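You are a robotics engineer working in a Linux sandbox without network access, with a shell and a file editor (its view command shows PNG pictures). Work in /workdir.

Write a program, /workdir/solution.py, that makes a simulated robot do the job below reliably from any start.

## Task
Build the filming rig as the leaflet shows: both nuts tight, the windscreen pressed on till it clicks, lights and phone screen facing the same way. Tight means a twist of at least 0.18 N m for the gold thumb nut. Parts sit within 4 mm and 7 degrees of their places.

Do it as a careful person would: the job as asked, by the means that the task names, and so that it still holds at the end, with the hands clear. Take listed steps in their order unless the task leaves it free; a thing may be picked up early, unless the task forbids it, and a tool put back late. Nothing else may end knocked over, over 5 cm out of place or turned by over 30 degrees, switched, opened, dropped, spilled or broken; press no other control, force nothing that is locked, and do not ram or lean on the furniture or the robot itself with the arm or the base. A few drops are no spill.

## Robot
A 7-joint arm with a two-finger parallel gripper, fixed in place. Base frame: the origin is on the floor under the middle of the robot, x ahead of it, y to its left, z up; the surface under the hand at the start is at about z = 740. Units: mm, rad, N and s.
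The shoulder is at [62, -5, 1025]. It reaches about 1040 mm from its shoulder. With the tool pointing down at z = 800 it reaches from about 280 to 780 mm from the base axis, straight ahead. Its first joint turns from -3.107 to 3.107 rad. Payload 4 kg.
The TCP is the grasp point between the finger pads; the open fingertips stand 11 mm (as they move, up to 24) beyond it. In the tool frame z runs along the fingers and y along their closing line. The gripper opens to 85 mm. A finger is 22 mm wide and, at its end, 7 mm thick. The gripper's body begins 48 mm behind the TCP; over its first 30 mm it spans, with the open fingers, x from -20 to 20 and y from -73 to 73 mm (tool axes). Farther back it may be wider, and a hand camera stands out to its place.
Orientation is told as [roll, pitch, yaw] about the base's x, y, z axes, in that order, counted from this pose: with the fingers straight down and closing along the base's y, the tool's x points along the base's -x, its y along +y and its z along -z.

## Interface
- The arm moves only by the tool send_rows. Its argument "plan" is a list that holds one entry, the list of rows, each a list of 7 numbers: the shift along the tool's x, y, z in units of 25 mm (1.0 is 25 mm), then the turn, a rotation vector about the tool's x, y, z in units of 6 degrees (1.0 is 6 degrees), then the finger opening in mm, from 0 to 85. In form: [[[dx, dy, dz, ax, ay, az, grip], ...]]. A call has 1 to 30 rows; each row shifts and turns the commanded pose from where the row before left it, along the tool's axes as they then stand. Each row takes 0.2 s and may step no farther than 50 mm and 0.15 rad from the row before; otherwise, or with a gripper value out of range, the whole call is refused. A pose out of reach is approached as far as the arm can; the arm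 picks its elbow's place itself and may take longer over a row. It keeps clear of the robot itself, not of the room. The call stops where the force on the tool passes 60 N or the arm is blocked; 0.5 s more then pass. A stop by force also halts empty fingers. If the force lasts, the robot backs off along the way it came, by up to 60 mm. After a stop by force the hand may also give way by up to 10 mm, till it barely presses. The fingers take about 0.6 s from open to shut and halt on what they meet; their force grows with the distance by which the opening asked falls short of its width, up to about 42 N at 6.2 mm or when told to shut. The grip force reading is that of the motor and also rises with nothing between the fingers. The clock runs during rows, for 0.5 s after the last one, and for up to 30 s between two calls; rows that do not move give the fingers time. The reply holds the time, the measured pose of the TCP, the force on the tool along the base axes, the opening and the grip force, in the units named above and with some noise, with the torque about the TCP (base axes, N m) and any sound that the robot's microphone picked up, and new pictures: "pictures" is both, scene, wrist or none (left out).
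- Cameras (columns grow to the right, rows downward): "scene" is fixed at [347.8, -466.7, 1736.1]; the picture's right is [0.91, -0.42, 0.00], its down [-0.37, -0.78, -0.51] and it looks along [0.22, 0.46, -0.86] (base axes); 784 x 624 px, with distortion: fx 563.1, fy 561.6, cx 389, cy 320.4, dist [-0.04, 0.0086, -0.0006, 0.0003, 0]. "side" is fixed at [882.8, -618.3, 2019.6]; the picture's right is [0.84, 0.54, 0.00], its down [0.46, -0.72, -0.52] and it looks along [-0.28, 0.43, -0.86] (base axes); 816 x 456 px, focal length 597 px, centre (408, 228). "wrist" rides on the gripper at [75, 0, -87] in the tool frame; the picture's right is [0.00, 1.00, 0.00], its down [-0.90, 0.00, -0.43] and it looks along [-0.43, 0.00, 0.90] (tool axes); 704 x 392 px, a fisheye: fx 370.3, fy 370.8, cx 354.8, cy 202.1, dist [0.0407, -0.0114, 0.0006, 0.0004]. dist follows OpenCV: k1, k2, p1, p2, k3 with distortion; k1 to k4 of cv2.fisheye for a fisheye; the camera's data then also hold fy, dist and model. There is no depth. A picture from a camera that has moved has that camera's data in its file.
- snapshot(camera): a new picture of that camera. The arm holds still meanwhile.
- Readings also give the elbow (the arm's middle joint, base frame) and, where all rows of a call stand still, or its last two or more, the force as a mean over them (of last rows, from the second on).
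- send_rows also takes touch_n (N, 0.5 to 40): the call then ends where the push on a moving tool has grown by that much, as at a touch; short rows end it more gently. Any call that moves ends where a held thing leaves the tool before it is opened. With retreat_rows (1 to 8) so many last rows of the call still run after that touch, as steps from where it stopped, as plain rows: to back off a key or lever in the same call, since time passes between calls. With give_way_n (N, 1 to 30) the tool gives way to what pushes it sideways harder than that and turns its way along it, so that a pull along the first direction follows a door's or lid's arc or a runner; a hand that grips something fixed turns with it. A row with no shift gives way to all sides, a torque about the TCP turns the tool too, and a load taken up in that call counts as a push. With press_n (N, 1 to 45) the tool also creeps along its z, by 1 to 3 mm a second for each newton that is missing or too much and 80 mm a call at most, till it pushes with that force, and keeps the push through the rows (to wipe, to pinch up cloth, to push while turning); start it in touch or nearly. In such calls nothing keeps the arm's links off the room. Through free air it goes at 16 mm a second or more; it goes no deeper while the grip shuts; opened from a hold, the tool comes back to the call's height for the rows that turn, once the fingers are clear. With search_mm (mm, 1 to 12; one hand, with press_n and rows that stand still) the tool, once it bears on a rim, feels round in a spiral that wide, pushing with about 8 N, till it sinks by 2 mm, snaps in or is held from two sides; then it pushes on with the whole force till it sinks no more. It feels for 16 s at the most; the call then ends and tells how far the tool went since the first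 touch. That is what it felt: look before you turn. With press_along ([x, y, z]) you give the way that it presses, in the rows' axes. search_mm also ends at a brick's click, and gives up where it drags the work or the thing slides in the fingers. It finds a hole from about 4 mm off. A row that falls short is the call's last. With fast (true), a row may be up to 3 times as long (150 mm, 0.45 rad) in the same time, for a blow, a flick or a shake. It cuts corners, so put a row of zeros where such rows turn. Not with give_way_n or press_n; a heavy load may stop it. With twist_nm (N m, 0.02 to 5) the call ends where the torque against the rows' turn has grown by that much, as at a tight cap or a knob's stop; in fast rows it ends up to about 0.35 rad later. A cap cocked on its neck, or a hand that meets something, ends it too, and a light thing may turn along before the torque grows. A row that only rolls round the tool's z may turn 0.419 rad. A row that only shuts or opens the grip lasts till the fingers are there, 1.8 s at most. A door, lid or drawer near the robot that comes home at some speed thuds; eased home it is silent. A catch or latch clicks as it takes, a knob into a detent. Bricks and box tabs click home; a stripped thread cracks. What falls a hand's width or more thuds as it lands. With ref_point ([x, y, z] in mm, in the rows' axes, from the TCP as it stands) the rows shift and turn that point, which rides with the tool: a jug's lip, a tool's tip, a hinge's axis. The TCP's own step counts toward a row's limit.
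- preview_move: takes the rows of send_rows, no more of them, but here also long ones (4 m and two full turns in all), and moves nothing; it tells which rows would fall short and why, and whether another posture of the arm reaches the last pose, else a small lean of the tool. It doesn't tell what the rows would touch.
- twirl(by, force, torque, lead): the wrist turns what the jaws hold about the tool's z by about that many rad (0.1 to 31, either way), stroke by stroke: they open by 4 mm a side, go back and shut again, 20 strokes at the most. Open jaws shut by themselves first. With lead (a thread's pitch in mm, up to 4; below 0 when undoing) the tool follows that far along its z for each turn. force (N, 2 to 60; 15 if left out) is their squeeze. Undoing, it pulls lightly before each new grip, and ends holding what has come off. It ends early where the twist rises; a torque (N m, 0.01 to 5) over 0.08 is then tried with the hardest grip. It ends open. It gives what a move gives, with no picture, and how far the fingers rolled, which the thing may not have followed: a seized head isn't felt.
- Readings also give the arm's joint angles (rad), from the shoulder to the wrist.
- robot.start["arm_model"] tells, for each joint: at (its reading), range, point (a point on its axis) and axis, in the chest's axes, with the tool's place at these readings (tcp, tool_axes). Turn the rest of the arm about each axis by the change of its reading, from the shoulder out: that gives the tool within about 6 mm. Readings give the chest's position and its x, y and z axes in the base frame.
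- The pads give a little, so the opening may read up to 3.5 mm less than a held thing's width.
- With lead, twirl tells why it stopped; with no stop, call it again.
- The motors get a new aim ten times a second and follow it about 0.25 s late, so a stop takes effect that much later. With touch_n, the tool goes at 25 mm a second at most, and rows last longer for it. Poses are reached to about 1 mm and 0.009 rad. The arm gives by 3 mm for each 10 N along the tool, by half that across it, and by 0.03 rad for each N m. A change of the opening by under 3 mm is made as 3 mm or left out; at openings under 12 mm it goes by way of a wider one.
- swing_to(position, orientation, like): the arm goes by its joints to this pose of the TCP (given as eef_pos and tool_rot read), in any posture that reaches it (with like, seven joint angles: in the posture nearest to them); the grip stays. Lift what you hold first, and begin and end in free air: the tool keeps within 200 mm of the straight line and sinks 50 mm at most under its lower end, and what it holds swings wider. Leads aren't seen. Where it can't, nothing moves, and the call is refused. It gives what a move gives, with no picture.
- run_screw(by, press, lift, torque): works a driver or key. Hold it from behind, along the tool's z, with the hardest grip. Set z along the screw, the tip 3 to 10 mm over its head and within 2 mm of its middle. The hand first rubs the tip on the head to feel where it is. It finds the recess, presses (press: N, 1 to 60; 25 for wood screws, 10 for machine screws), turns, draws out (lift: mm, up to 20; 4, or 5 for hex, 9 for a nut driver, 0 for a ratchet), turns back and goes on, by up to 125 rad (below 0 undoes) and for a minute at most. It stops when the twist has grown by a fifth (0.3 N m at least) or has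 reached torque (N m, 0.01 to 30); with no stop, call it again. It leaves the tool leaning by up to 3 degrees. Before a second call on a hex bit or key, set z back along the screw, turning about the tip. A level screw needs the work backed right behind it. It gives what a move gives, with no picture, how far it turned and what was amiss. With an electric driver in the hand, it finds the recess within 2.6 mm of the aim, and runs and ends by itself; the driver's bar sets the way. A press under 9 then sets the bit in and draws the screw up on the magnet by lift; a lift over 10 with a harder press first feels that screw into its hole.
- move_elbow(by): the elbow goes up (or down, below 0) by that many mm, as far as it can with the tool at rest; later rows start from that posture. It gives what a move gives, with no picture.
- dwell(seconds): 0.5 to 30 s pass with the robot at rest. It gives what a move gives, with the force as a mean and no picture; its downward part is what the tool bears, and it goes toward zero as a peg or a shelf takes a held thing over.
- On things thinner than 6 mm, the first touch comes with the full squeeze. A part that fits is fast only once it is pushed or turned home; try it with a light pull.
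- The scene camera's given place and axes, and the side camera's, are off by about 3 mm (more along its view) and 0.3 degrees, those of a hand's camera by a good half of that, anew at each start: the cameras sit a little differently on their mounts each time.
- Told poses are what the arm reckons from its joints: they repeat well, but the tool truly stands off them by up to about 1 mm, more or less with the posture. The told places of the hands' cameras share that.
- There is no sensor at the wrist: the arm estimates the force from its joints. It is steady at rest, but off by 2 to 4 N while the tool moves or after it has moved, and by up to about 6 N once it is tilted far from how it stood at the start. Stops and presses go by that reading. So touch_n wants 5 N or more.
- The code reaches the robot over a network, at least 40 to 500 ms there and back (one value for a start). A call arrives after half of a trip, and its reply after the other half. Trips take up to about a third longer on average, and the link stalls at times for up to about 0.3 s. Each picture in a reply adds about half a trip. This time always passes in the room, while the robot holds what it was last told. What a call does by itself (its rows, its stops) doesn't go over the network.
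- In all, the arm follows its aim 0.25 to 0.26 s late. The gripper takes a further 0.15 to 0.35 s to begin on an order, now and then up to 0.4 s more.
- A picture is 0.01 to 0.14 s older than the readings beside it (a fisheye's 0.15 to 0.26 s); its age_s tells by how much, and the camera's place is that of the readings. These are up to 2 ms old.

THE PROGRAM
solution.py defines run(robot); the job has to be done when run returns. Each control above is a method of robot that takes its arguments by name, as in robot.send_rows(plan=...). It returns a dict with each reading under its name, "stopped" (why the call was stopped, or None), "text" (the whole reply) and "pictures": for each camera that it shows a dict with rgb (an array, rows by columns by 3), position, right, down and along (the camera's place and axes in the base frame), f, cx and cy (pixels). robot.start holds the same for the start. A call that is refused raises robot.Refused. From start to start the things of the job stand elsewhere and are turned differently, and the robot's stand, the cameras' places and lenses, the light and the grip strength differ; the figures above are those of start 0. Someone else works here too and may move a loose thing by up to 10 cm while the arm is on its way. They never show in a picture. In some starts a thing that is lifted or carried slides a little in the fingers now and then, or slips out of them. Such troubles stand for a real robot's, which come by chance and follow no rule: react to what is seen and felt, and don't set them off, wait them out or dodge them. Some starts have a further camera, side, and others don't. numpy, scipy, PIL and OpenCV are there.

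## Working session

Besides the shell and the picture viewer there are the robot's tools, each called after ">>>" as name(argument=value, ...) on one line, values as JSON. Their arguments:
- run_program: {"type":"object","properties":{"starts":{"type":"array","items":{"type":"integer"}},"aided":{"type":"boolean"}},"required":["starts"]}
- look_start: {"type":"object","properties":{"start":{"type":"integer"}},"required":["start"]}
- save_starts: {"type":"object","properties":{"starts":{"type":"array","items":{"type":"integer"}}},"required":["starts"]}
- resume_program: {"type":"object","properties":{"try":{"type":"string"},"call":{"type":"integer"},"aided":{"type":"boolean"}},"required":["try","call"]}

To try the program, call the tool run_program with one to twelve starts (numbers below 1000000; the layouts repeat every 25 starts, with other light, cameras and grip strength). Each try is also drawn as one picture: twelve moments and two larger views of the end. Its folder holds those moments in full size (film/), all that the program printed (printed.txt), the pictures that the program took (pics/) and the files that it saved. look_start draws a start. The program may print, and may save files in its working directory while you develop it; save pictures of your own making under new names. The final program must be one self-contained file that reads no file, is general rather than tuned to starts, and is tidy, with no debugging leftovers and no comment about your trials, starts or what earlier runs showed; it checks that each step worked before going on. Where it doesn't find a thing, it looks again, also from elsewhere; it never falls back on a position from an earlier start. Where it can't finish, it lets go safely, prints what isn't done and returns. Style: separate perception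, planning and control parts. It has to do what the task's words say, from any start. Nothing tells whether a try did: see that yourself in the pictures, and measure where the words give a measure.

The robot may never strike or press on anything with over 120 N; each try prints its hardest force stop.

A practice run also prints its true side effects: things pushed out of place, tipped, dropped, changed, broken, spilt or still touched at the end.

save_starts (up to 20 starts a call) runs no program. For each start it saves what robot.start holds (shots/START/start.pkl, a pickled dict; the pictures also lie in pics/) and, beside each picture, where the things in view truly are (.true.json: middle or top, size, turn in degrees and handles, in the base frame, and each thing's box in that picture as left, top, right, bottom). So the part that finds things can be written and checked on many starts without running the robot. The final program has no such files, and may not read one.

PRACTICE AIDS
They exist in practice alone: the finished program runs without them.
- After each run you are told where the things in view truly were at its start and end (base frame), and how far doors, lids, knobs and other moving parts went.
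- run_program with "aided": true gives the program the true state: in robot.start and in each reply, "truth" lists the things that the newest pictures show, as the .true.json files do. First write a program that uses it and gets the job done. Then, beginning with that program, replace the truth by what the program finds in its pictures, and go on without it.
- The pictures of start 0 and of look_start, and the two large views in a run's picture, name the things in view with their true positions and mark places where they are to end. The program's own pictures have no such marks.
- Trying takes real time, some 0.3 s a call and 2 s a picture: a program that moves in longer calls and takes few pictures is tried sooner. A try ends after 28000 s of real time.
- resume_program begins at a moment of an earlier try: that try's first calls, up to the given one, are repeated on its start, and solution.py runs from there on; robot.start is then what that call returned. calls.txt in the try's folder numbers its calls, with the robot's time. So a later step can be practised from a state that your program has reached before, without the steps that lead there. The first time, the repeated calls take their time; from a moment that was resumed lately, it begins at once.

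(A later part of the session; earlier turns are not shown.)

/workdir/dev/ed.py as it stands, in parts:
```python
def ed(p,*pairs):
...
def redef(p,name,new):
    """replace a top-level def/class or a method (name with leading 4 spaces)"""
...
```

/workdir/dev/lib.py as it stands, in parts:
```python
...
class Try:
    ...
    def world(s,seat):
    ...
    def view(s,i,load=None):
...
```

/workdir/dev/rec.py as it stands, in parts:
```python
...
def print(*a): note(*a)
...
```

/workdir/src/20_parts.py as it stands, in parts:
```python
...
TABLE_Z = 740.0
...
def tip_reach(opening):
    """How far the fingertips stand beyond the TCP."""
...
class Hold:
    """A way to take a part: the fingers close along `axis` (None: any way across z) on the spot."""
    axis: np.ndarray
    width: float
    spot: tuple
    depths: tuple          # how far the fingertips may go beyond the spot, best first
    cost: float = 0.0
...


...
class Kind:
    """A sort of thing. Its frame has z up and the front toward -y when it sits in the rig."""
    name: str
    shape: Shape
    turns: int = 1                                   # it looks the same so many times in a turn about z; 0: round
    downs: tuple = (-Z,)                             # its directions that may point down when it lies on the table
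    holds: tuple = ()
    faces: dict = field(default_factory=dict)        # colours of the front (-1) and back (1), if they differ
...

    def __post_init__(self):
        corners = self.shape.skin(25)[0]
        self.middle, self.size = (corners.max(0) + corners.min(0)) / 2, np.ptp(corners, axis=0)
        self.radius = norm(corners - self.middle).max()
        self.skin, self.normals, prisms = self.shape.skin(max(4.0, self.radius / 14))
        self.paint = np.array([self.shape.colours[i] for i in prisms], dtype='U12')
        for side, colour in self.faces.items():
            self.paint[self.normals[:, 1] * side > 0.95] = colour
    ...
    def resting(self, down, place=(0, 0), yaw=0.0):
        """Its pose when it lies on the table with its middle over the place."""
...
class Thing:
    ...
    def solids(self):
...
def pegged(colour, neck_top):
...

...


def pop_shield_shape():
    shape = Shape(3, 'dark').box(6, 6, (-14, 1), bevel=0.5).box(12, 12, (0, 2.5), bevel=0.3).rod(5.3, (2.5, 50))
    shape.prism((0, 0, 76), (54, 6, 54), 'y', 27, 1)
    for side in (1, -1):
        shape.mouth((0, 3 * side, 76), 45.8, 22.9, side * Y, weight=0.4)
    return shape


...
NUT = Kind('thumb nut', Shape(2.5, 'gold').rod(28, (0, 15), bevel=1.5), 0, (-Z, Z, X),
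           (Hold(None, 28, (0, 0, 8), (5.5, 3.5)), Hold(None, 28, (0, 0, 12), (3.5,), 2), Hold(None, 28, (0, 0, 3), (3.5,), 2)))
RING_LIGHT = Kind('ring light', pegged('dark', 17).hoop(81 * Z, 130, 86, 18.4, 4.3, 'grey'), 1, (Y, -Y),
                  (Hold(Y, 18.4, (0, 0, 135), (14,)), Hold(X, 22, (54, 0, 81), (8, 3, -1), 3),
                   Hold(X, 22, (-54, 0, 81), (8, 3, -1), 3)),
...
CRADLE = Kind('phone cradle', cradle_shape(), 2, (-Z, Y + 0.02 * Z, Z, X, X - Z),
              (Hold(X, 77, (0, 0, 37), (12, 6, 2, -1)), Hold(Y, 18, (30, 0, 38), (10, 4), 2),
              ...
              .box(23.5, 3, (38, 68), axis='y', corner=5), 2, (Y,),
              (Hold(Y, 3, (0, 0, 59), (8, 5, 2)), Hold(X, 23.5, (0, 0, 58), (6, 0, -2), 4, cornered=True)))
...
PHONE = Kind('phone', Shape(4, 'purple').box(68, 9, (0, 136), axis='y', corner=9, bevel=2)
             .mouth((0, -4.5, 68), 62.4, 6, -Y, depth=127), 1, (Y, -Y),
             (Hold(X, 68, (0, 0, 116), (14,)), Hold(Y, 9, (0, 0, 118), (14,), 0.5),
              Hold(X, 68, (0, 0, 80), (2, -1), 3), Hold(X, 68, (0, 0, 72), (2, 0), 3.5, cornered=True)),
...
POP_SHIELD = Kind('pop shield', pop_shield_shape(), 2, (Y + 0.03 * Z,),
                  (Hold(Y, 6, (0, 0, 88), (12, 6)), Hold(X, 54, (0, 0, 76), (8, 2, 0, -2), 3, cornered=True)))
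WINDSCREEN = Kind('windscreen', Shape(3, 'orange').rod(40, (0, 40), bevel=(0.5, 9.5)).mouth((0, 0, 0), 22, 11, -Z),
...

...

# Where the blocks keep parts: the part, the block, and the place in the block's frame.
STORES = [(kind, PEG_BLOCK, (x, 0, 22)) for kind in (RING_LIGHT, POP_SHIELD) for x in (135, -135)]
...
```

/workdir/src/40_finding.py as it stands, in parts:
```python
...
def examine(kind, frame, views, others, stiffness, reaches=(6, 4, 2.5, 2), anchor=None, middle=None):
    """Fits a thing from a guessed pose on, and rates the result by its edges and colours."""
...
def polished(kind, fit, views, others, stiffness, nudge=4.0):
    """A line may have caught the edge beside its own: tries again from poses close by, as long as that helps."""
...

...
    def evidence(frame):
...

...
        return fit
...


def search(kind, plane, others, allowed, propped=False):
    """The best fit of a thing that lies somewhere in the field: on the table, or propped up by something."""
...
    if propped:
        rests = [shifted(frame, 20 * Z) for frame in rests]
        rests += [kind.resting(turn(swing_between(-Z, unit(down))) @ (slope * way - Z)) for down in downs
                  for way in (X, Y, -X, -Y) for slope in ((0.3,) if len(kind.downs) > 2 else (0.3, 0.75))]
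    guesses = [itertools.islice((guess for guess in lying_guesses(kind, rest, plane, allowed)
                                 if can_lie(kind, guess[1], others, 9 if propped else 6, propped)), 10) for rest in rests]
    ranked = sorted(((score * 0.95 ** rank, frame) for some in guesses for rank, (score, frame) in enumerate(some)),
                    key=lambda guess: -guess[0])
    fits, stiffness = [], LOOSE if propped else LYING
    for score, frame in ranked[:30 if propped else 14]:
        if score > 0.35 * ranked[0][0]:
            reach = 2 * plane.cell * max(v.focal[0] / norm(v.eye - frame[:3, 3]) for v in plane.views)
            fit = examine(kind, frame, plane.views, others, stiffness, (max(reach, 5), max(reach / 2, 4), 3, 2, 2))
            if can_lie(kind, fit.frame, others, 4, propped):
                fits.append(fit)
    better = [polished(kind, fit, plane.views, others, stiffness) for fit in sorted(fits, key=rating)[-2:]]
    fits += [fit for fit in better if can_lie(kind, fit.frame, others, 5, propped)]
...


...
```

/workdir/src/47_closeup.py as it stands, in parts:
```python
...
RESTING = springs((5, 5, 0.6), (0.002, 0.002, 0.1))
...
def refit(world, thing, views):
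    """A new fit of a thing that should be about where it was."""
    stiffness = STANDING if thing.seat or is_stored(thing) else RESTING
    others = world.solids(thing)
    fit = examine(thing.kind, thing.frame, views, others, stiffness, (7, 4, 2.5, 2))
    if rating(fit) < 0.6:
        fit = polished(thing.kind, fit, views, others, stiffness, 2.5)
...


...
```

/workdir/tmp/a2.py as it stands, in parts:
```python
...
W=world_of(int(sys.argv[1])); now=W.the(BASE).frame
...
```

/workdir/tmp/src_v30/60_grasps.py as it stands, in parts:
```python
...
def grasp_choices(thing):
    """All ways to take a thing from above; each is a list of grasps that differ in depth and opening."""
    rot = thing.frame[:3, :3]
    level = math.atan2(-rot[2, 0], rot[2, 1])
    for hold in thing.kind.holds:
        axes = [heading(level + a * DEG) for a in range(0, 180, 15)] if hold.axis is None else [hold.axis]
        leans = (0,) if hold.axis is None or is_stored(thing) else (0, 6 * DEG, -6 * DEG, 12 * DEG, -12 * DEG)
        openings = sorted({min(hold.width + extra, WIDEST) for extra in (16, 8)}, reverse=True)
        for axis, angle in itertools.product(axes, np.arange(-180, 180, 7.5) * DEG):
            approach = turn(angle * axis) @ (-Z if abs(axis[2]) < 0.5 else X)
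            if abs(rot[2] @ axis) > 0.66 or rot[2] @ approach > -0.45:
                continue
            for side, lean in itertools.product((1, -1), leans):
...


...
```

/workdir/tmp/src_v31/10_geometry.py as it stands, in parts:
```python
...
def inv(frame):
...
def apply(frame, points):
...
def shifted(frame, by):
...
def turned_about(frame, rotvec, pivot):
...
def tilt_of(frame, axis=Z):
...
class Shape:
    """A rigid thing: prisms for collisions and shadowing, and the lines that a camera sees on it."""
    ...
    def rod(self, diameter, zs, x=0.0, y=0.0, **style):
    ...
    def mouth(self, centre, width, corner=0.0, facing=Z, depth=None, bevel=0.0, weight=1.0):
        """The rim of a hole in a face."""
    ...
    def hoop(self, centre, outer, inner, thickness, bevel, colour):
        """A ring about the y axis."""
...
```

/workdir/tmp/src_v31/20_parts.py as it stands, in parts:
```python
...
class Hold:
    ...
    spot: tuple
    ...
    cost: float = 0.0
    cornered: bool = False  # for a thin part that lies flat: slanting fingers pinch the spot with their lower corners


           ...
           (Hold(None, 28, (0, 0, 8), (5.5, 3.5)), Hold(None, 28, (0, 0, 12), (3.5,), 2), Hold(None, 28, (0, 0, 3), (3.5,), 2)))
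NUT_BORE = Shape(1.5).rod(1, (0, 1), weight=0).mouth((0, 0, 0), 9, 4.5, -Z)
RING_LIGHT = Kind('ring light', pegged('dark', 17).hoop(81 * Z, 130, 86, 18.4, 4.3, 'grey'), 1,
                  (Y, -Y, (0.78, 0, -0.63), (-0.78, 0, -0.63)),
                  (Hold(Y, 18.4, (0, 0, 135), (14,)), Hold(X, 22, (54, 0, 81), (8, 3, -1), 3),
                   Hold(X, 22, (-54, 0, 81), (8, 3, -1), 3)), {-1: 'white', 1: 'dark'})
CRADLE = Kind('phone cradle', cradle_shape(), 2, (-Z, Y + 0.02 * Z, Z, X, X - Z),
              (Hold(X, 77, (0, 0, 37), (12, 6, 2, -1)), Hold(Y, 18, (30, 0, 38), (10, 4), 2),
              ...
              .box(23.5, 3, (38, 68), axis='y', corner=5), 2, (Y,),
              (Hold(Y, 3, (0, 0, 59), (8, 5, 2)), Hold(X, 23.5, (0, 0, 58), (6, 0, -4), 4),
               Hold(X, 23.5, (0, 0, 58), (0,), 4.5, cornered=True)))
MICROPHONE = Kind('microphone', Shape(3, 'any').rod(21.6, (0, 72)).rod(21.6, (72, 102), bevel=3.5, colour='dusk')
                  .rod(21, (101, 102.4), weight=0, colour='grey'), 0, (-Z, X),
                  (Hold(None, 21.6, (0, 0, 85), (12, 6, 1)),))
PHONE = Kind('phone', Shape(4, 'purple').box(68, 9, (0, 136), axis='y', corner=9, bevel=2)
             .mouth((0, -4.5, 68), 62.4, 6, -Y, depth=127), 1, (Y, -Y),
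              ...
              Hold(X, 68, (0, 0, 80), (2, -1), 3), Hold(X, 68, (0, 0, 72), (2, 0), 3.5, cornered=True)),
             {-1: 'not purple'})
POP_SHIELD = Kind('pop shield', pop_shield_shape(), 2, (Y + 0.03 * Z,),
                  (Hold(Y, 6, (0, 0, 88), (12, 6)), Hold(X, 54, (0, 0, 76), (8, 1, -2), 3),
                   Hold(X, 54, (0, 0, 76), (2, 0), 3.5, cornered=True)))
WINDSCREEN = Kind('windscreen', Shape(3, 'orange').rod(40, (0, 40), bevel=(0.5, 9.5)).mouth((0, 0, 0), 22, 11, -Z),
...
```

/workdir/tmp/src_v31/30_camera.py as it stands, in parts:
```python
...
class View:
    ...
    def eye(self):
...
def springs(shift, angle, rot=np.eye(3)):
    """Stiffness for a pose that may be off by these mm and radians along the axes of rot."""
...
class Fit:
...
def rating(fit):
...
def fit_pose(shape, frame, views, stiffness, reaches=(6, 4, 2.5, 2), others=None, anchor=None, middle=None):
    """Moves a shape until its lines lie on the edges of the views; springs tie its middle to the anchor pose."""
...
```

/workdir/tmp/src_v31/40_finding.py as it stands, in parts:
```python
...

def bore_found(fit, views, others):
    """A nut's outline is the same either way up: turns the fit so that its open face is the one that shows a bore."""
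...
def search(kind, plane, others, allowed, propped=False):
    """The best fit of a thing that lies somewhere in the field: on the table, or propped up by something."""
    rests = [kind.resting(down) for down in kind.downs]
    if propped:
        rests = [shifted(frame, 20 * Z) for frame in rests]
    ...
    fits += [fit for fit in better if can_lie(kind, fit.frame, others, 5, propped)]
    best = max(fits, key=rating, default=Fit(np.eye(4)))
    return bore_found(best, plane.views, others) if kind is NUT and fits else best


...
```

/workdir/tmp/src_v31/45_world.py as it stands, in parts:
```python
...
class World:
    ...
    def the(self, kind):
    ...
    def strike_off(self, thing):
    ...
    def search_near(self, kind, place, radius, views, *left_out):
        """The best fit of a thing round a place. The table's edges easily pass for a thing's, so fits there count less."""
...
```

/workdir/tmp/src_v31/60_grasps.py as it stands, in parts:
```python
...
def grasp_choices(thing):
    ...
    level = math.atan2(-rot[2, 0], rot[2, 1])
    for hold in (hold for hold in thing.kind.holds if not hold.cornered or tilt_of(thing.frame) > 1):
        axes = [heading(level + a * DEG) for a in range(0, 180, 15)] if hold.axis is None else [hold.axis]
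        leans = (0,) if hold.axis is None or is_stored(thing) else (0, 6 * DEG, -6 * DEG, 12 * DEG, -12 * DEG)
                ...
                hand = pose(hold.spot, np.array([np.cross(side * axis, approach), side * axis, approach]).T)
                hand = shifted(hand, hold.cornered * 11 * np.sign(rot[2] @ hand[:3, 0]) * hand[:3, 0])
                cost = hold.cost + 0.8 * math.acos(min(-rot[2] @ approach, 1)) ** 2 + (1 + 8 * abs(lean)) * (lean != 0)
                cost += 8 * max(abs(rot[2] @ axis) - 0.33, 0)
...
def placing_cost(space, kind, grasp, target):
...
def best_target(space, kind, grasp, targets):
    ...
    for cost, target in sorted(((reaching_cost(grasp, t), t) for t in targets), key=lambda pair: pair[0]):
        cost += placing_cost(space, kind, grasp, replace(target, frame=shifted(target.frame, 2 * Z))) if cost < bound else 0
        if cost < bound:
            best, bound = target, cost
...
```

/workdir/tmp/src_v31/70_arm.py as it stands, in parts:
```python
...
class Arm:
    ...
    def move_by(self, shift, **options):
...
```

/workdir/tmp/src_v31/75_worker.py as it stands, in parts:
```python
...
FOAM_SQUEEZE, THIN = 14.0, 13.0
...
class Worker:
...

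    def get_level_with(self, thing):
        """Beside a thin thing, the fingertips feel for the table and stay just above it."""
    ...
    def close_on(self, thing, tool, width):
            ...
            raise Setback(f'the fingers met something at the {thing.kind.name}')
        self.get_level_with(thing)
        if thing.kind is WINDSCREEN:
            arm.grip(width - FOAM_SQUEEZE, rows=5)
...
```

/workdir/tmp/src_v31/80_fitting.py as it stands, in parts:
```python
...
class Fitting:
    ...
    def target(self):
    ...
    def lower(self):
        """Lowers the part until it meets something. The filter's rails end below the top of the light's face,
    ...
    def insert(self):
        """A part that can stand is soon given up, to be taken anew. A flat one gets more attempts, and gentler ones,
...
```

```bash
cd /workdir; export OMP_NUM_THREADS=1 OPENBLAS_NUM_THREADS=1; grep -n "downs" src/*.py | grep -v 20_parts; cat > tmp/e.py <<'E'
import sys; sys.path.insert(0,'dev')
from ed import *
ed('20_parts',
"""    cornered: bool = False  # for a thin part that lies flat: slanting fingers pinch the spot with their lower corners
""","""    cornered: bool = False  # if the part lies flat, slanting fingers must pinch the spot with their lower corners
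""",
"""    downs: tuple = (-Z,)                             # its directions that may point down when it lies on the table
    holds: tuple = ()
    faces: dict = field(default_factory=dict)        # colours of the front (-1) and back (1), if they differ
""","""    downs: tuple = (-Z,)                             # its directions that may point down when it lies on the table
    holds: tuple = ()
    faces: dict = field(default_factory=dict)        # colours of the front (-1) and back (1), if they differ
    perches: tuple = ()                              # further such directions, too shaky to be chosen on purpose
""",
"""NUT_BORE = Shape(1.5).rod(1, (0, 1), weight=0).mouth((0, 0, 0), 9, 4.5, -Z)
RING_LIGHT = Kind('ring light', pegged('dark', 17).hoop(81 * Z, 130, 86, 18.4, 4.3, 'grey'), 1,
                  (Y, -Y, (0.78, 0, -0.63), (-0.78, 0, -0.63)),
                  (Hold(Y, 18.4, (0, 0, 135), (14,)), Hold(X, 22, (54, 0, 81), (8, 3, -1), 3),
                   Hold(X, 22, (-54, 0, 81), (8, 3, -1), 3)), {-1: 'white', 1: 'dark'})
""","""RING_LIGHT = Kind('ring light', pegged('dark', 17).hoop(81 * Z, 130, 86, 18.4, 4.3, 'grey'), 1, (Y, -Y),
                  (Hold(Y, 18.4, (0, 0, 135), (14,)), Hold(X, 22, (54, 0, 81), (8, 3, -1), 3),
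                   Hold(X, 22, (-54, 0, 81), (8, 3, -1), 3)),
                  {-1: 'white', 1: 'dark'}, perches=((0.78, 0, -0.63), (-0.78, 0, -0.63)))
""",
"""Hold(X, 23.5, (0, 0, 58), (6, 0, -4), 4),
               Hold(X, 23.5, (0, 0, 58), (0,), 4.5, cornered=True)))""","""Hold(X, 23.5, (0, 0, 58), (6, 0, -2), 4, cornered=True)))""",
"""MICROPHONE = Kind('microphone', Shape(3, 'any').rod(21.6, (0, 72)).rod(21.6, (72, 102), bevel=3.5, colour='dusk')
                  .rod(21, (101, 102.4), weight=0, colour='grey'), 0, (-Z, X),
                  (Hold(None, 21.6, (0, 0, 85), (12, 6, 1)),))
""","""MICROPHONE = Kind('microphone', microphone_shape(), 0, (-Z, X),
                  (Hold(None, 21.6, (0, 0, 85), (12, 6, 1)), Hold(None, 21.6, (0, 0, 62), (6, 1), 2)), perches=(Z,))
""",
"""             {-1: 'not purple'})""","""             {-1: 'not purple'}, perches=(X, -X))""",
"""Hold(X, 54, (0, 0, 76), (8, 1, -2), 3),
                   Hold(X, 54, (0, 0, 76), (2, 0), 3.5, cornered=True)))""","""Hold(X, 54, (0, 0, 76), (8, 2, 0, -2), 3, cornered=True)))""",
"""def pop_shield_shape():""","""def microphone_shape():
    shape = Shape(3).rod(21.6, (0, 74), bevel=(1.5, 0)).rod(21.8, (74, 78), colour='gold')
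    shape.rod(21.6, (78, 102), bevel=(0, 3.5)).rod(16, (101, 102.4), weight=0, colour='grey')
    return shape.mouth((0, 0, 102.4), 16, 8, weight=0.5)


def pop_shield_shape():""",
"""# Where the blocks keep parts""","""# Parts with the same outline either way up: the axis that they turn over about, and the small marks that tell which way.
MARKS = {NUT: (X, Shape(1.5).rod(1, (0, 1), weight=0).mouth((0, 0, 0), 9, 4.5, -Z)),
         PHONE: (Y, Shape(1.5).rod(1, (68, 69), weight=0).mouth((0, -4.5, 20), 14, 7, -Y).mouth((0, 4.5, 122), 12, 6, Y))}

# Where the blocks keep parts""")
redef('40_finding','bore_found','''
def right_way_up(kind, fit, views, others, bias=0.0):
    """Turns a fit end over end if the part's marks show that; `bias` is the evidence that it takes."""
    def evidence(frame):
        seen = fit_pose(marks, frame, views, springs(0.3 if kind is NUT else 1, 0.01), (2, 2), others)
        return (seen.score - 0.3) * seen.amount + 0.5 * frame[2, 2]

    if kind not in MARKS or not fit.amount:
        return fit
    axis, marks = MARKS[kind]
    flipped = turned_about(fit.frame, math.pi * fit.frame[:3, :3] @ axis, apply(fit.frame, kind.middle))
    return replace(fit, frame=flipped) if evidence(flipped) > evidence(fit.frame) + bias else fit
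''')
ed('40_finding',"""    best = max(fits, key=rating, default=Fit(np.eye(4)))
    return bore_found(best, plane.views, others) if kind is NUT and fits else best
""","""    return right_way_up(kind, max(fits, key=rating, default=Fit(np.eye(4))), plane.views, others)
""",
"""    rests = [kind.resting(down) for down in kind.downs]
""","""    downs = kind.downs + kind.perches
    rests = [kind.resting(down) for down in downs]
""","""for down in kind.downs
                  for way in (X, Y, -X, -Y) for slope in ((0.3,) if len(kind.downs) > 2 else (0.3, 0.75))]""",
"""for down in downs
                  for way in (X, Y, -X, -Y) for slope in ((0.3,) if len(kind.downs) > 2 else (0.3, 0.75))]""")
ed('47_closeup',"""        fit = polished(thing.kind, fit, views, others, stiffness, 2.5)
    return fit
""","""        fit = polished(thing.kind, fit, views, others, stiffness, 2.5)
    return right_way_up(thing.kind, fit, views, others, bias=4) if tilt_of(thing.frame) > 1 else fit
""")
E
python tmp/e.py; cat > tmp/a.py <<'E'
import sys; sys.path.insert(0,'dev')
from lib import *
for run,idx,more in (('031_start223',(553,555),(558,560)),('031_start222',(418,420),(424,426)),('031_start224',(555,557),(561,563)),('031_start221',(489,491),())):
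    T=Try(run); V=[T.view(i) for i in idx]; t=[t for t in V[0].truth+V[1].truth if 'purple' in t['name']][0]; W=T.world(9); W.strike_off(W.the(PHONE)); t0=time.time()
    f=W.search_near(PHONE,np.array(t['centre'])+(30,20,0),200,V); print(run,'%.2f %.2f %.2f'%(rating(f),f.score,f.colour),apply(f.frame,PHONE.middle)-t['centre'],f.frame[:3,2],f.frame[:3,1],t['yaw'],round(time.time()-t0))
    for VV in [V]+[[T.view(i)] for i in more]:
        F=examine(PHONE,f.frame,VV,W.solids(),RESTING).frame; out=[]
        for G in (F,turned_about(F,math.pi*F[:3,1],apply(F,PHONE.middle))):
            s=fit_pose(MARKS[PHONE][1],G,VV,springs(1,.01),(2,2),W.solids()); out.append('%.2f/%.0f=%.1f %s'%(s.score,s.amount,(s.score-.3)*s.amount,(inv(G)@s.frame)[:3,3]))
        print('   ',out)
E
python tmp/a.py
```

```text
src/40_finding.py:181:    rests = [kind.resting(down) for down in kind.downs]
src/40_finding.py:184:        rests += [kind.resting(turn(swing_between(-Z, unit(down))) @ (slope * way - Z)) for down in kind.downs
src/40_finding.py:185:                  for way in (X, Y, -X, -Y) for slope in ((0.3,) if len(kind.downs) > 2 else (0.3, 0.75))]
src/65_steps.py:95:        frames = resting_poses(kind, kind.downs[0], place)
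src/65_steps.py:102:    lying = sorted(kind.downs[kind.stands:], key=lambda down: thing.frame[2, :3] @ unit(down))
src/65_steps.py:119:    for place, down, slant in itertools.product(free_places(world, thing), kind.downs, slants):
src/65_steps.py:120:        cost = 0 if kind.stands and down is kind.downs[0] else 3 + 3 * slant
src/65_steps.py:193:                          for frame in resting_poses(thing.kind, thing.kind.downs[0], place)[::3])Traceback (most recent call last):
  File "/workdir/tmp/a.py", line 4, in <module>
    T=Try(run); V=[T.view(i) for i in idx]; t=[t for t in V[0].truth+V[1].truth if 'purple' in t['name']][0]; W=T.world(9); W.strike_off(W.the(PHONE)); t0=time.time()
                                                                                                                ~~~~~~~^^^
  File "/workdir/dev/lib.py", line 86, in world
    st=s.D['states'][seat][1]; return World(st['table'],[Thing(KINDS[n],f,None if i is None else SEATS[i]) for n,f,i in st['things']])
       ~~~~~~~~~~~~~^^^^^^
KeyError: 9
```

```bash
cd /workdir; export OMP_NUM_THREADS=1 OPENBLAS_NUM_THREADS=1; sed -i 's/T.world(9)/T.world(8)/' tmp/a.py; python tmp/a.py
```

```text
031_start223 0.86 0.90 0.99 [ 1.54 -0.1   1.15] [-0.84  0.54  0.  ] [ 0. -0.  1.] -122.0 2
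    ['0.30/24=0.0 [ 0.03 -0.37 -0.88]', '0.04/27=-7.0 [-0.11  0.05 -0.05]']
    ['0.42/23=2.9 [ 0.01 -0.55 -1.07]', '0.12/25=-4.5 [-0.53 -0.46  0.27]']
    ['0.43/29=3.9 [ 0.03 -0.58 -0.87]', '0.09/31=-6.5 [-0.09  0.32 -0.25]']
031_start222 0.69 0.84 0.84 [0.19 1.5  0.78] [-1.   -0.02  0.  ] [-0. -0. -1.] 91.0 2
    ['0.75/32=14.5 [-0.17 -0.29  0.05]', '0.14/24=-3.7 [ 0.1  -0.38 -0.34]']
    ['0.72/29=12.2 [-0.1  -0.41  0.19]', '0.18/26=-3.2 [ 0.17 -0.4  -0.38]']
    ['0.75/39=17.3 [-0.05 -1.15 -0.06]', '0.18/34=-4.2 [ 0.01 -0.37 -0.65]']
031_start224 0.41 0.49 0.85 [ 1.12 -0.08  0.42] [-0.64 -0.77  0.  ] [-0. -0. -1.] 140.0 9
    ['0.57/32=8.8 [-0.24 -0.09  0.33]', '0.17/24=-3.0 [ 0.16 -0.23 -0.16]']
    ['0.51/29=6.2 [-0.29 -0.2  -0.11]', '0.17/26=-3.4 [ 0.26 -0.32 -0.43]']
    ['0.66/39=13.8 [ 0.06 -1.23 -0.14]', '0.08/34=-7.4 [-0.65 -0.44 -0.13]']
031_start221 0.77 0.89 0.90 [-0.1   0.24  0.31] [-0.54 -0.84 -0.  ] [ 0.84 -0.54  0.  ] 147.0 2
    ['0.58/26=7.3 [ 0.09  0.36 -0.13]', '0.27/26=-0.8 [ 0.03  0.02 -0.09]']
```

```bash
cd /workdir; export OMP_NUM_THREADS=1 OPENBLAS_NUM_THREADS=1; cat > tmp/e.py <<'E'
import sys; sys.path.insert(0,'dev')
from ed import *
ed('20_parts',"(0, 4.5, 122)","(0, 4.5, 121)")
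ed('60_grasps',"""    for hold in (hold for hold in thing.kind.holds if not hold.cornered or tilt_of(thing.frame) > 1):
""","""    for hold in thing.kind.holds:
""","""                hand = shifted(hand, hold.cornered * 11 * np.sign(rot[2] @ hand[:3, 0]) * hand[:3, 0])
""","""                slant = rot[2] @ hand[:3, 0]
                if hold.cornered and tilt_of(thing.frame) > 1 and abs(slant) > 0.06:
                    hand = shifted(hand, math.copysign(11, slant) * hand[:3, 0])
""",
"""        cost += placing_cost(space, kind, grasp, replace(target, frame=shifted(target.frame, 2 * Z))) if cost < bound else 0
""","""        short = replace(target, frame=shifted(target.frame, (2 if target.seat else 4.5) * Z))
        cost += placing_cost(space, kind, grasp, short) if cost < bound else 0
""")
E
python tmp/e.py; cat dev/flat.py; grep -n "lay down\|PARK" -A3 runs/031_start224/notes.txt | head -5;  python dev/calls.py 031_start224 563-576 | cut -c1-110
```

```text
exec(open('/workdir/dev/lib.py').read())
rng=np.random.default_rng(int(sys.argv[1]))
for si in map(int,sys.argv[2].split(',')):
  for r in sys.argv[3:] or ['029_start203','029_start205','029_start208','029_start210','030_start212','030_start213','030_start215','030_start216']:
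    S=states(r); seat=SEATS[si]; W=wof(S['end'][1]); k=seat.kind
    W0=wof(S[4][1])
    W.things=[t for t in W.things if not t.seat or SEATS.index(t.seat)<si]+[t for t in W0.things if not t.seat and t.kind in [s.kind for s in SEATS[si:]]]
    W.origins={t.kind:t.frame[:3,3] for t in W0.things}; t=W.loose(k)[0]; sp=Space(W,t)
    for _ in range(999):
        f=k.resting(k.downs[rng.integers(k.stands,len(k.downs))],t.middle[:2]+rng.normal(0,80,2),rng.uniform(0,7))
        if sp.clearance(part_body(k),shifted(f,3*Z))>3 and W.inset(apply(f,k.skin)).min()>20: break
    t.frame=f; out=[]
    for _ in range(3):
        out.append('r%d'%norm(t.middle[:2]-SHOULDER[:2])); c=chain(W,t,seat); out+=c
        if c[-1]!='NONE': break
        p=plan_shove(W,t)
        if not p: out.append('NOSHOVE'); break
        d=p[2][:3,3]-p[1][:3,3]; t.frame=shifted(t.frame,d-6*unit(d)); out.append('shove')
    print(k.name[:7],r[-3:],' '.join(out),flush=True)
15:[47] lay down
16-[51]   load  [ 0.07 -0.03  0.  ] [ 0.   -0.02  0.  ]  T[-0.6 -0.1  0.2] t0
17-[56]   refit thumb nut 0.69(0.82/0.95/48) [ 0.28  0.19 -0.41] [0. 0. 0.]  T[-0.5 -0.1 -0.1] t0
18-[56] === seat 0 battery t 150.0 cpu 48.78
--
563 rows2 pictures=wrist t 1622.9 [257.8, 354.8, 808.5] F [0.28, -0.04, 0.11] T [-0.27, -0.06, -0.13] w 85.1 q
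564 rows7 touch_n=14 t 1626.1 [254.2, 349.3, 759.6] F [0.7, -1.0, 0.0] T [0.07, 0.11, -0.2] w 85.1 q [ 1.02  0
565 rows4 touch_n=7 t 1627.7 [254.2, 349.4, 751.6] F [0.8, 0.5, 3.3] T [-0.23, -0.08, -0.16] w 85.1 q [ 1.02  
566 rows2  t 1629.9 [258.1, 348.2, 757.1] F [3.97, -3.22, 14.3] T [-0.23, -0.87, -0.09] w 68.0 q [ 1.03  0.74 
567 rows2 pictures=wrist t 1631.2 [257.9, 348.4, 757.1] F [4.65, -3.98, 16.9] T [-0.44, -0.83, -0.19] w 68.0 q
568 rows5  t 1633.1 [254.1, 349.0, 778.8] F [0.7, 0.2, 0.1] T [-0.18, 0.06, -0.18] w 68.0 q [ 1.01  0.69 -0.04
569 rows1  t 1634.1 [255.3, 350.0, 794.7] F [1.4, 0.6, -1.2] T [-0.25, 0.25, -0.1] w 68.0 q [ 1.01  0.66 -0.05
570 swing_to  t 1638.1 [373.0, 353.5, 801.4] F [0.3, 1.9, -2.1] T [-0.3, -0.06, -0.15] w 68.0 q [ 0.58  0.69  
571 rows2 pictures=wrist t 1639.2 [372.7, 353.6, 800.9] F [-0.05, 2.11, -2.36] T [-0.3, -0.08, -0.2] w 68.0 q 
572 rows1  t 1641.7 [372.8, 353.6, 801.0] F [-0.1, 2.1, -2.3] T [-0.3, -0.09, -0.19] w 68.0 q [ 0.58  0.69  0.
573 rows10 touch_n=8 t 1644.5 [372.0, 353.5, 778.1] F [0.9, 1.8, 0.2] T [-0.5, -0.09, -0.13] w 68.0 q [ 0.57  
574 rows2  t 1646.1 [372.6, 353.8, 776.9] F [0.05, 1.5, 1.34] T [-0.43, -0.23, -0.07] w 76.4 q [ 0.56  0.74 -0
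575 rows4  t 1647.6 [380.3, 335.3, 822.6] F [-0.4, 3.0, -0.7] T [-0.51, -0.06, -0.18] w 76.4 q [ 0.55  0.64  0
576 rows2 pictures=wrist t 1648.8 [380.0, 335.5, 822.1] F [-0.39, 3.02, -0.7] T [-0.5, -0.07, -0.19] w 76.4 q 
```

```bash
cd /workdir; export OMP_NUM_THREADS=1 OPENBLAS_NUM_THREADS=1; cat > tmp/e.py <<'E'
import sys; sys.path.insert(0,'dev')
from ed import *
redef('75_worker','    get_level_with','''
    def get_level_with(self, thing, width):
        """Beside a thin thing, the fingertips feel for the table; they will just clear it once shut to this width."""
        arm = self.arm
        if apply(thing.frame, thing.kind.skin)[:, 2].max() < TABLE_Z + THIN:
            growth = (tip_reach(width) - tip_reach(arm.asked)) * -arm.aim[2, 2]
            arm.move_by((max(growth - 0.5, 0.8) if arm.lower(9 + growth, touch=7) else growth) * Z, speed=20)
''')
ed('75_worker',"""        self.get_level_with(thing)
        if thing.kind""","""        self.get_level_with(thing, width)
        if thing.kind""","self.get_level_with(thing)\n","self.get_level_with(thing, 0)\n")
E
python tmp/e.py; (python dev/flat.py 1 8,10 > tmp/f1.txt &  python dev/flat.py 1 11 > tmp/f2.txt; wait); cut -c1-190 tmp/f1.txt tmp/f2.txt; cat dev/sall.sh
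```

```text
microph 203 r690 c1.9 pick52 place36 ->SEAT (0s)
microph 205 r641 c8.8 pick26 place22 ->90 (6s) c2.1 pick45 place45 ->SEAT (0s)
microph 208 r644 c8.9 pick21 place14 ->90 (6s) c2.1 pick45 place45 ->SEAT (0s)
microph 210 r539 c2.1 pick45 place44 ->SEAT (0s)
microph 212 r367 c2.7 pick45 place44 ->SEAT (0s)
microph 213 r742 c8.9 pick15 place21 ->90 (6s) c2.0 pick45 place45 ->SEAT (0s)
microph 215 r601 c6.7 pick16 place7 ->90 (6s) c2.1 pick45 place44 ->SEAT (0s)
microph 216 r465 c6.0 pick0 place15 ->90 (6s) c2.0 pick45 place44 ->SEAT (0s)
light f 203 r694 c6.3 pick37 place53 ->SEAT (0s)
light f 205 r651 c13.6 pick0 place0 ->90 (1s) c5.9 pick45 place45 ->SEAT (0s)
light f 208 r746 c6.1 pick37 place52 ->SEAT (0s)
light f 210 r713 c6.1 pick52 place37 ->SEAT (0s)
light f 212 r487 c15.7 pick6 place89 ->SEAT (2s)
light f 213 r626 c13.9 pick0 place0 ->90 (1s) c6.1 pick60 place29 ->SEAT (0s)
light f 215 r264 c16.9 pick22 place22 ->90 (1s) c8.8 pick60 place30 ->SEAT (0s)
light f 216 r507 c13.9 pick0 place90 ->SEAT (1s)
pop shi 203 r571 c6.4 pick16 place75 ->SEAT (0s)
pop shi 205 r437 c5.0 pick61 place29 ->SEAT (0s)
pop shi 208 r411 c5.7 pick31 place60 ->SEAT (0s)
pop shi 210 r497 c6.0 pick24 place67 ->SEAT (0s)
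pop shi 212 r671 c11.2 pick16 place74 ->SEAT (1s)
pop shi 213 r443 c7.3 pick16 place74 ->SEAT (0s)
pop shi 215 r399 c5.9 pick61 place30 ->SEAT (1s)
pop shi 216 r546 NONE shove r497 c10.1 pick62 place30 ->SEAT (2s)
#!/bin/bash
cd /workdir; export OMP_NUM_THREADS=1 OPENBLAS_NUM_THREADS=1
python3 dev/survey.py $1 $(cd runs; ls -d 019_*) > tmp/s1.txt 2>&1 &
python3 dev/survey.py $1 $(cd runs; ls -d 020_*) > tmp/s2.txt 2>&1; wait; cat tmp/s1.txt tmp/s2.txt | grep -v 's    | low $'
```

```bash
cd /workdir; time dev/sall.sh 8 2>&1 | cut -c1-200 | head -30
```

```text
Still running in the background as job /tmp/bash_jobs.1000/12158f02ea48 (pid 14456).
```

```bash
cd /workdir; cat /tmp/bash_jobs.1000/12158f02ea48/rc 2>/dev/null; wc -l tmp/s1.txt tmp/s2.txt; cat tmp/s1.txt tmp/s2.txt | grep -v 's    | low $' | cut -c1-160; pgrep -af survey.py | cut -c1-60
```

```text
0
 12 tmp/s1.txt
 12 tmp/s2.txt
 24 total
start103 49s  | ERR fill light e1 t-0 y-42 | low 
start112 47s    | low microphone 0.59/0.72
start118 62s    | low pop shield 0.60/0.64, fill light 0.54/0.74
start120 54s    | low fill light 0.56/0.75
```

```bash
cd /workdir; ls runs/031_start224; ls runs/031_start224/pics | head -4; sed -n 20,23p runs/031_start224/calls.txt | cut -c1-300; cat dev/build.sh; sed -n 90,130p dev/rec.py
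```

```text
calls.txt
film
film.png
log.pkl
notes.txt
pics
printed.txt
solution.py
000_scene.json
000_scene.png
000_side.json
000_side.png
20 72.1 s send_rows
21 77.0 s swing_to
22 79.4 s send_rows
23 80.6 s send_rows
#!/bin/bash
# usage: build.sh final | build.sh STOP [RUN SEAT]
cd /workdir
if [ "$1" = final ]; then cat src/*.py > solution.py; else
cat src/*.py dev/rec.py $EXTRA > solution.py
python3 - "$@" >> solution.py <<'P'
import sys,pickle,base64
print('STOP =',sys.argv[1]); s=None
if len(sys.argv)>2:
    k=sys.argv[3]; n,s=pickle.load(open(f'runs/{sys.argv[2]}/log.pkl','rb'))['states'][int(k) if k.isdigit() else k]; s=base64.b64encode(pickle.dumps(s)); print('resume at own call',n,file=sys.stderr)
print('STATE =',s)
P
fi
python3 -c "import solution" && wc -l solution.py
_run = run
def run(robot):
    try: _run(Recorder(robot))
    except KeyboardInterrupt: pass
    except Exception: note(traceback.format_exc()[-900:])
    if DEV['worker']: DEV['states']['end'] = (len(DEV['log']) - 1, state_of(DEV['worker']))
    if not DEV.get('echo'):
        pickle.dump(dict(log=DEV['log'], states=DEV['states'], state0=STATE), open('log.pkl', 'wb'))
        open('notes.txt', 'w').write('\n'.join(DEV['notes']) + '\n')
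        _print(DEV['notes'][-1][-200:])
```

```bash
cd /workdir; sed -i 's/^DROPS = .*/DROPS = {PHONE, FILTER, POP_SHIELD, MICROPHONE}/' dev/drop.py; EXTRA=dev/drop.py dev/build.sh 99
```

```text
3171 solution.py
```

>>> run_program(starts=[227,228,229,230,231,232], aided=true)

```text
start 227: the program ran to its end; ended at 1976 s after 749 calls; force stops 0; side effects: none; picture: runs/032_start227/film.png
truly, at the start (base frame, mm): filming rig base middle [560.0, 144.0, 786.0], turned -83.0 degrees; white battery pack middle [407.0, 218.0, 752.0], turned -14.0 degrees; pink rig bar middle [701.0, 116.0, 748.0], turned -94.0 degrees; stand ring light middle [597.0, -315.0, 827.0], turned 180.0 degrees; blue phone cradle middle [515.0, -98.0, 773.0], turned 137.0 degrees; grey fill light middle [433.0, -22.0, 751.0], turned -158.0 degrees; red microphone mount middle [714.0, -150.0, 760.0], turned -19.0 degrees; black pop shield middle [597.0, -45.0, 806.0], turned 180.0 degrees; purple phone middle [584.0, 441.0, 814.0], turned -4.0 degrees; yellow light filter middle [580.0, 371.0, 780.0], turned -4.0 degrees; silver pencil microphone middle [577.0, 325.0, 797.0], turned -4.0 degrees; gold thumb nut middle [438.0, -128.0, 747.0], turned 117.0 degrees; gold thumb nut middle [429.0, 98.0, 747.0], turned -155.0 degrees; orange windscreen middle [576.0, 503.0, 760.0], turned -78.0 degrees; slotted block middle [580.0, 380.0, 752.0], turned 86.0 degrees
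truly, at the end (base frame, mm): filming rig base middle [576.0, 145.0, 786.0], turned -60.0 degrees; white battery pack middle [576.0, 145.0, 766.0], turned -60.0 degrees; pink rig bar middle [577.0, 145.0, 814.0], turned -60.0 degrees; stand ring light middle [489.0, 299.0, 887.0], turned -60.0 degrees; blue phone cradle middle [577.0, 144.0, 840.0], turned 120.0 degrees; grey fill light middle [664.0, -10.0, 847.0], turned -60.0 degrees; red microphone mount middle [622.0, 34.0, 837.0], turned -60.0 degrees; black pop shield middle [601.0, 22.0, 895.0], turned 120.0 degrees; purple phone middle [577.0, 144.0, 912.0], turned -60.0 degrees; yellow light filter middle [659.0, -13.0, 876.0], turned 119.0 degrees; silver pencil microphone middle [635.0, 41.0, 889.0], turned -91.0 degrees; gold thumb nut middle [611.0, 84.0, 829.0], turned 112.0 degrees; gold thumb nut middle [542.0, 206.0, 829.0], turned 133.0 degrees; orange windscreen middle [635.0, 41.0, 936.0], turned -79.0 degrees; filming rig leaflet middle [870.0, 255.0, 873.0], turned -89.0 degrees; peg block middle [597.0, -180.0, 751.0], turned -90.0 degrees
[749] The rig is built.

start 228: the program ran to its end; ended at 1550 s after 583 calls; force stops 0; side effects: none; picture: runs/032_start228/film.png
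truly, at the start (base frame, mm): filming rig base middle [501.0, 262.0, 786.0], turned -177.0 degrees; white battery pack middle [502.0, 403.0, 752.0], turned -175.0 degrees; pink rig bar middle [667.0, 197.0, 748.0], turned -88.0 degrees; stand ring light middle [590.0, -211.0, 827.0], turned 180.0 degrees; blue phone cradle middle [358.0, -21.0, 773.0], turned 93.0 degrees; grey fill light middle [466.0, -254.0, 771.0], turned 64.0 degrees; red microphone mount middle [685.0, -76.0, 760.0], turned 163.0 degrees; black pop shield middle [590.0, 59.0, 806.0], turned 180.0 degrees; purple phone middle [627.0, 590.0, 814.0], turned -31.0 degrees; yellow light filter middle [592.0, 529.0, 780.0], turned -31.0 degrees; silver pencil microphone middle [568.0, 490.0, 797.0], turned -31.0 degrees; gold thumb nut middle [568.0, 165.0, 747.0], turned 135.0 degrees; gold thumb nut middle [474.0, -79.0, 747.0], turned 69.0 degrees; orange windscreen middle [495.0, 729.0, 760.0], turned 140.0 degrees; peg block middle [590.0, -76.0, 751.0], turned -90.0 degrees
truly, at the end (base frame, mm): filming rig base middle [501.0, 262.0, 786.0], turned -177.0 degrees; white battery pack middle [501.0, 262.0, 766.0], turned -177.0 degrees; pink rig bar middle [501.0, 263.0, 814.0], turned -177.0 degrees; stand ring light middle [323.0, 254.0, 887.0], turned 3.0 degrees; blue phone cradle middle [502.0, 263.0, 840.0], turned -177.0 degrees; grey fill light middle [679.0, 271.0, 847.0], turned 3.0 degrees; red microphone mount middle [620.0, 253.0, 837.0], turned 3.0 degrees; black pop shield middle [622.0, 228.0, 894.0], turned -177.0 degrees; purple phone middle [502.0, 263.0, 912.0], turned 3.0 degrees; yellow light filter middle [680.0, 265.0, 876.0], turned -177.0 degrees; silver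 pencil microphone middle [620.0, 268.0, 889.0], turned -128.0 degrees; gold thumb nut middle [571.0, 266.0, 829.0], turned 124.0 degrees; gold thumb nut middle [431.0, 259.0, 829.0], turned 61.0 degrees; orange windscreen middle [620.0, 268.0, 936.0], turned 172.0 degrees; peg block middle [590.0, -76.0, 751.0], turned -90.0 degrees
[583] The rig is built.

start 229: the program ran to its end; ended at 2403 s after 878 calls; force stops 0; side effects: none; picture: runs/032_start229/film.png
truly, at the start (base frame, mm): filming rig base middle [612.0, 135.0, 786.0], turned -90.0 degrees; white battery pack middle [484.0, 469.0, 752.0], turned 13.0 degrees; pink rig bar middle [467.0, 195.0, 748.0], turned -104.0 degrees; stand ring light middle [626.0, -345.0, 827.0], turned 176.0 degrees; blue phone cradle middle [487.0, -205.0, 773.0], turned -109.0 degrees; grey fill light middle [727.0, -140.0, 751.0], turned 30.0 degrees; red microphone mount middle [776.0, 46.0, 760.0], turned 143.0 degrees; black pop shield middle [645.0, -76.0, 806.0], turned 176.0 degrees; purple phone middle [591.0, 457.0, 814.0], turned 25.0 degrees; yellow light filter middle [620.0, 393.0, 780.0], turned 25.0 degrees; silver pencil microphone middle [639.0, 351.0, 797.0], turned 25.0 degrees; gold thumb nut middle [472.0, -45.0, 747.0], turned 150.0 degrees; gold thumb nut middle [707.0, 112.0, 747.0], turned 33.0 degrees; orange windscreen middle [830.0, 364.0, 760.0], turned 74.0 degrees; slotted block middle [616.0, 401.0, 752.0], turned 115.0 degrees
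truly, at the end (base frame, mm): filming rig base middle [610.0, 128.0, 786.0], turned -108.0 degrees; white battery pack middle [610.0, 128.0, 766.0], turned 72.0 degrees; pink rig bar middle [610.0, 127.0, 814.0], turned -108.0 degrees; stand ring light middle [554.0, -42.0, 887.0], turned 72.0 degrees; blue phone cradle middle [610.0, 128.0, 840.0], turned -108.0 degrees; grey fill light middle [666.0, 296.0, 847.0], turned 72.0 degrees; red microphone mount middle [662.0, 235.0, 837.0], turned 72.0 degrees; black pop shield middle [645.0, -76.0, 806.0], turned 176.0 degrees; purple phone middle [609.0, 127.0, 912.0], turned 72.0 degrees; yellow light filter middle [812.0, 318.0, 741.0], turned 167.0 degrees; silver pencil microphone middle [647.0, 240.0, 889.0], turned -175.0 degrees; gold thumb nut middle [588.0, 61.0, 829.0], turned 150.0 degrees; gold thumb nut middle [632.0, 194.0, 829.0], turned 25.0 degrees; orange windscreen middle [835.0, 369.0, 760.0], turned 81.0 degrees; filming rig leaflet middle [927.0, 68.0, 873.0], turned -86.0 degrees; peg block middle [635.0, -210.0, 751.0], turned -94.0 degrees
[878] Not done: these parts are not fitted: light filter (step 6), pop shield (step 7), windscreen (step 7).

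start 230: the program ran to its end; ended at 1610 s after 596 calls; force stops 0; side effects: none; picture: runs/032_start230/film.png
truly, at the start (base frame, mm): filming rig base middle [391.0, 215.0, 786.0], turned -161.0 degrees; white battery pack middle [683.0, 405.0, 752.0], turned -75.0 degrees; pink rig bar middle [658.0, 102.0, 748.0], turned -94.0 degrees; stand ring light middle [597.0, -415.0, 827.0], turned 180.0 degrees; blue phone cradle middle [340.0, -39.0, 773.0], turned 70.0 degrees; grey fill light middle [442.0, -429.0, 751.0], turned 134.0 degrees; red microphone mount middle [665.0, -252.0, 760.0], turned -8.0 degrees; black pop shield middle [597.0, -145.0, 806.0], turned 180.0 degrees; purple phone middle [574.0, 393.0, 814.0], turned -8.0 degrees; yellow light filter middle [564.0, 324.0, 780.0], turned -8.0 degrees; silver pencil microphone middle [558.0, 278.0, 797.0], turned -8.0 degrees; gold thumb nut middle [458.0, 63.0, 747.0], turned 67.0 degrees; gold thumb nut middle [463.0, -20.0, 747.0], turned -6.0 degrees; orange windscreen middle [413.0, 353.0, 760.0], turned -30.0 degrees; slotted block middle [566.0, 333.0, 752.0], turned 82.0 degrees
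truly, at the end (base frame, mm): filming rig base middle [396.0, 199.0, 786.0], turned -170.0 degrees; white battery pack middle [396.0, 199.0, 766.0], turned 10.0 degrees; pink rig bar middle [396.0, 199.0, 814.0], turned -170.0 degrees; stand ring light middle [221.0, 168.0, 887.0], turned 10.0 degrees; blue phone cradle middle [397.0, 199.0, 840.0], turned 10.0 degrees; grey fill light middle [572.0, 230.0, 847.0], turned 10.0 degrees; red microphone mount middle [515.0, 205.0, 837.0], turned 10.0 degrees; black pop shield middle [520.0, 181.0, 894.0], turned -170.0 degrees; purple phone middle [397.0, 199.0, 912.0], turned 10.0 degrees; yellow light filter middle [573.0, 224.0, 876.0], turned 11.0 degrees; silver pencil microphone middle [513.0, 220.0, 889.0], turned -58.0 degrees; gold thumb nut middle [327.0, 187.0, 829.0], turned 64.0 degrees; gold thumb nut middle [465.0, 212.0, 829.0], turned -9.0 degrees; orange windscreen middle [513.0, 220.0, 936.0], turned -18.0 degrees; slotted block middle [565.0, 332.0, 752.0], turned 83.0 degrees
[596] The rig is built.

start 231: the program ran to its end; ended at 1414 s after 517 calls; force stops 0; side effects: none; picture: runs/032_start231/film.png
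truly, at the start (base frame, mm): filming rig base middle [576.0, 184.0, 786.0], turned -147.0 degrees; white battery pack middle [742.0, 461.0, 752.0], turned 56.0 degrees; pink rig bar middle [758.0, 155.0, 748.0], turned 90.0 degrees; stand ring light middle [662.0, -348.0, 827.0], turned -180.0 degrees; blue phone cradle middle [572.0, -283.0, 773.0], turned 29.0 degrees; grey fill light middle [598.0, 9.0, 751.0], turned 2.0 degrees; red microphone mount middle [736.0, -147.0, 760.0], turned 15.0 degrees; black pop shield middle [660.0, -78.0, 806.0], turned -180.0 degrees; purple phone middle [545.0, 480.0, 814.0], turned 27.0 degrees; yellow light filter middle [576.0, 417.0, 780.0], turned 27.0 degrees; silver pencil microphone middle [597.0, 376.0, 797.0], turned 27.0 degrees; gold thumb nut middle [553.0, -8.0, 747.0], turned 112.0 degrees; gold thumb nut middle [441.0, -3.0, 747.0], turned 3.0 degrees; orange windscreen middle [648.0, 579.0, 760.0], turned -54.0 degrees; slotted block middle [572.0, 425.0, 752.0], turned 117.0 degrees
truly, at the end (base frame, mm): filming rig base middle [577.0, 184.0, 786.0], turned -147.0 degrees; white battery pack middle [577.0, 184.0, 766.0], turned -147.0 degrees; pink rig bar middle [577.0, 184.0, 814.0], turned 33.0 degrees; stand ring light middle [727.0, 281.0, 887.0], turned -147.0 degrees; blue phone cradle middle [577.0, 185.0, 840.0], turned 33.0 degrees; grey fill light middle [427.0, 89.0, 847.0], turned -147.0 degrees; red microphone mount middle [470.0, 134.0, 837.0], turned -147.0 degrees; black pop shield middle [457.0, 154.0, 894.0], turned 33.0 degrees; purple phone middle [578.0, 185.0, 912.0], turned -147.0 degrees; yellow light filter middle [424.0, 94.0, 876.0], turned 33.0 degrees; silver pencil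 microphone middle [479.0, 121.0, 889.0], turned 146.0 degrees; gold thumb nut middle [518.0, 146.0, 829.0], turned 117.0 degrees; gold thumb nut middle [636.0, 222.0, 829.0], turned -5.0 degrees; orange windscreen middle [479.0, 121.0, 936.0], turned -25.0 degrees; filming rig leaflet middle [933.0, 193.0, 873.0], turned -87.0 degrees; slotted block middle [572.0, 425.0, 752.0], turned 116.0 degrees
[517] The rig is built.

start 232: the program ran to its end; ended at 2814 s after 965 calls; force stops 0; side effects: rig filter on the floor; picture: runs/032_start232/film.png
truly, at the start (base frame, mm): filming rig base middle [477.0, 158.0, 786.0], turned -135.0 degrees; white battery pack middle [370.0, 357.0, 752.0], turned 100.0 degrees; pink rig bar middle [682.0, 370.0, 748.0], turned -86.0 degrees; stand ring light middle [581.0, -325.0, 827.0], turned 177.0 degrees; blue phone cradle middle [812.0, -234.0, 773.0], turned -156.0 degrees; grey fill light middle [700.0, -66.0, 751.0], turned -101.0 degrees; red microphone mount middle [374.0, -94.0, 760.0], turned -148.0 degrees; black pop shield middle [596.0, -56.0, 806.0], turned 177.0 degrees; purple phone middle [559.0, 487.0, 814.0], turned 1.0 degrees; yellow light filter middle [561.0, 417.0, 780.0], turned 1.0 degrees; silver pencil microphone middle [562.0, 371.0, 797.0], turned 1.0 degrees; gold thumb nut middle [838.0, -121.0, 747.0], turned -66.0 degrees; gold thumb nut middle [430.0, -2.0, 747.0], turned -22.0 degrees; orange windscreen middle [589.0, 308.0, 760.0], turned 94.0 degrees; peg block middle [589.0, -190.0, 751.0], turned -93.0 degrees
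truly, at the end (base frame, mm): filming rig base middle [476.0, 157.0, 786.0], turned -135.0 degrees; white battery pack middle [476.0, 157.0, 766.0], turned 45.0 degrees; pink rig bar middle [476.0, 157.0, 814.0], turned -135.0 degrees; stand ring light middle [602.0, 284.0, 887.0], turned -135.0 degrees; blue phone cradle middle [476.0, 158.0, 840.0], turned -135.0 degrees; grey fill light middle [351.0, 31.0, 847.0], turned -135.0 degrees; red microphone mount middle [382.0, 84.0, 837.0], turned -135.0 degrees; black pop shield middle [596.0, -56.0, 806.0], turned 177.0 degrees; purple phone middle [476.0, 158.0, 912.0], turned -135.0 degrees; yellow light filter middle [920.0, -346.0, 2.0], turned -154.0 degrees; silver pencil microphone middle [393.0, 73.0, 889.0], turned 103.0 degrees; gold thumb nut middle [427.0, 108.0, 829.0], turned 129.0 degrees; gold thumb nut middle [526.0, 207.0, 829.0], turned -21.0 degrees; orange windscreen middle [344.0, 525.0, 760.0], turned 116.0 degrees; filming rig leaflet middle [841.0, 247.0, 873.0], turned -93.0 degrees; peg block middle [589.0, -190.0, 751.0], turned -93.0 degrees
[965] Not done: these parts are not fitted: light filter (step 6), pop shield (step 7), windscreen (step 7).
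```

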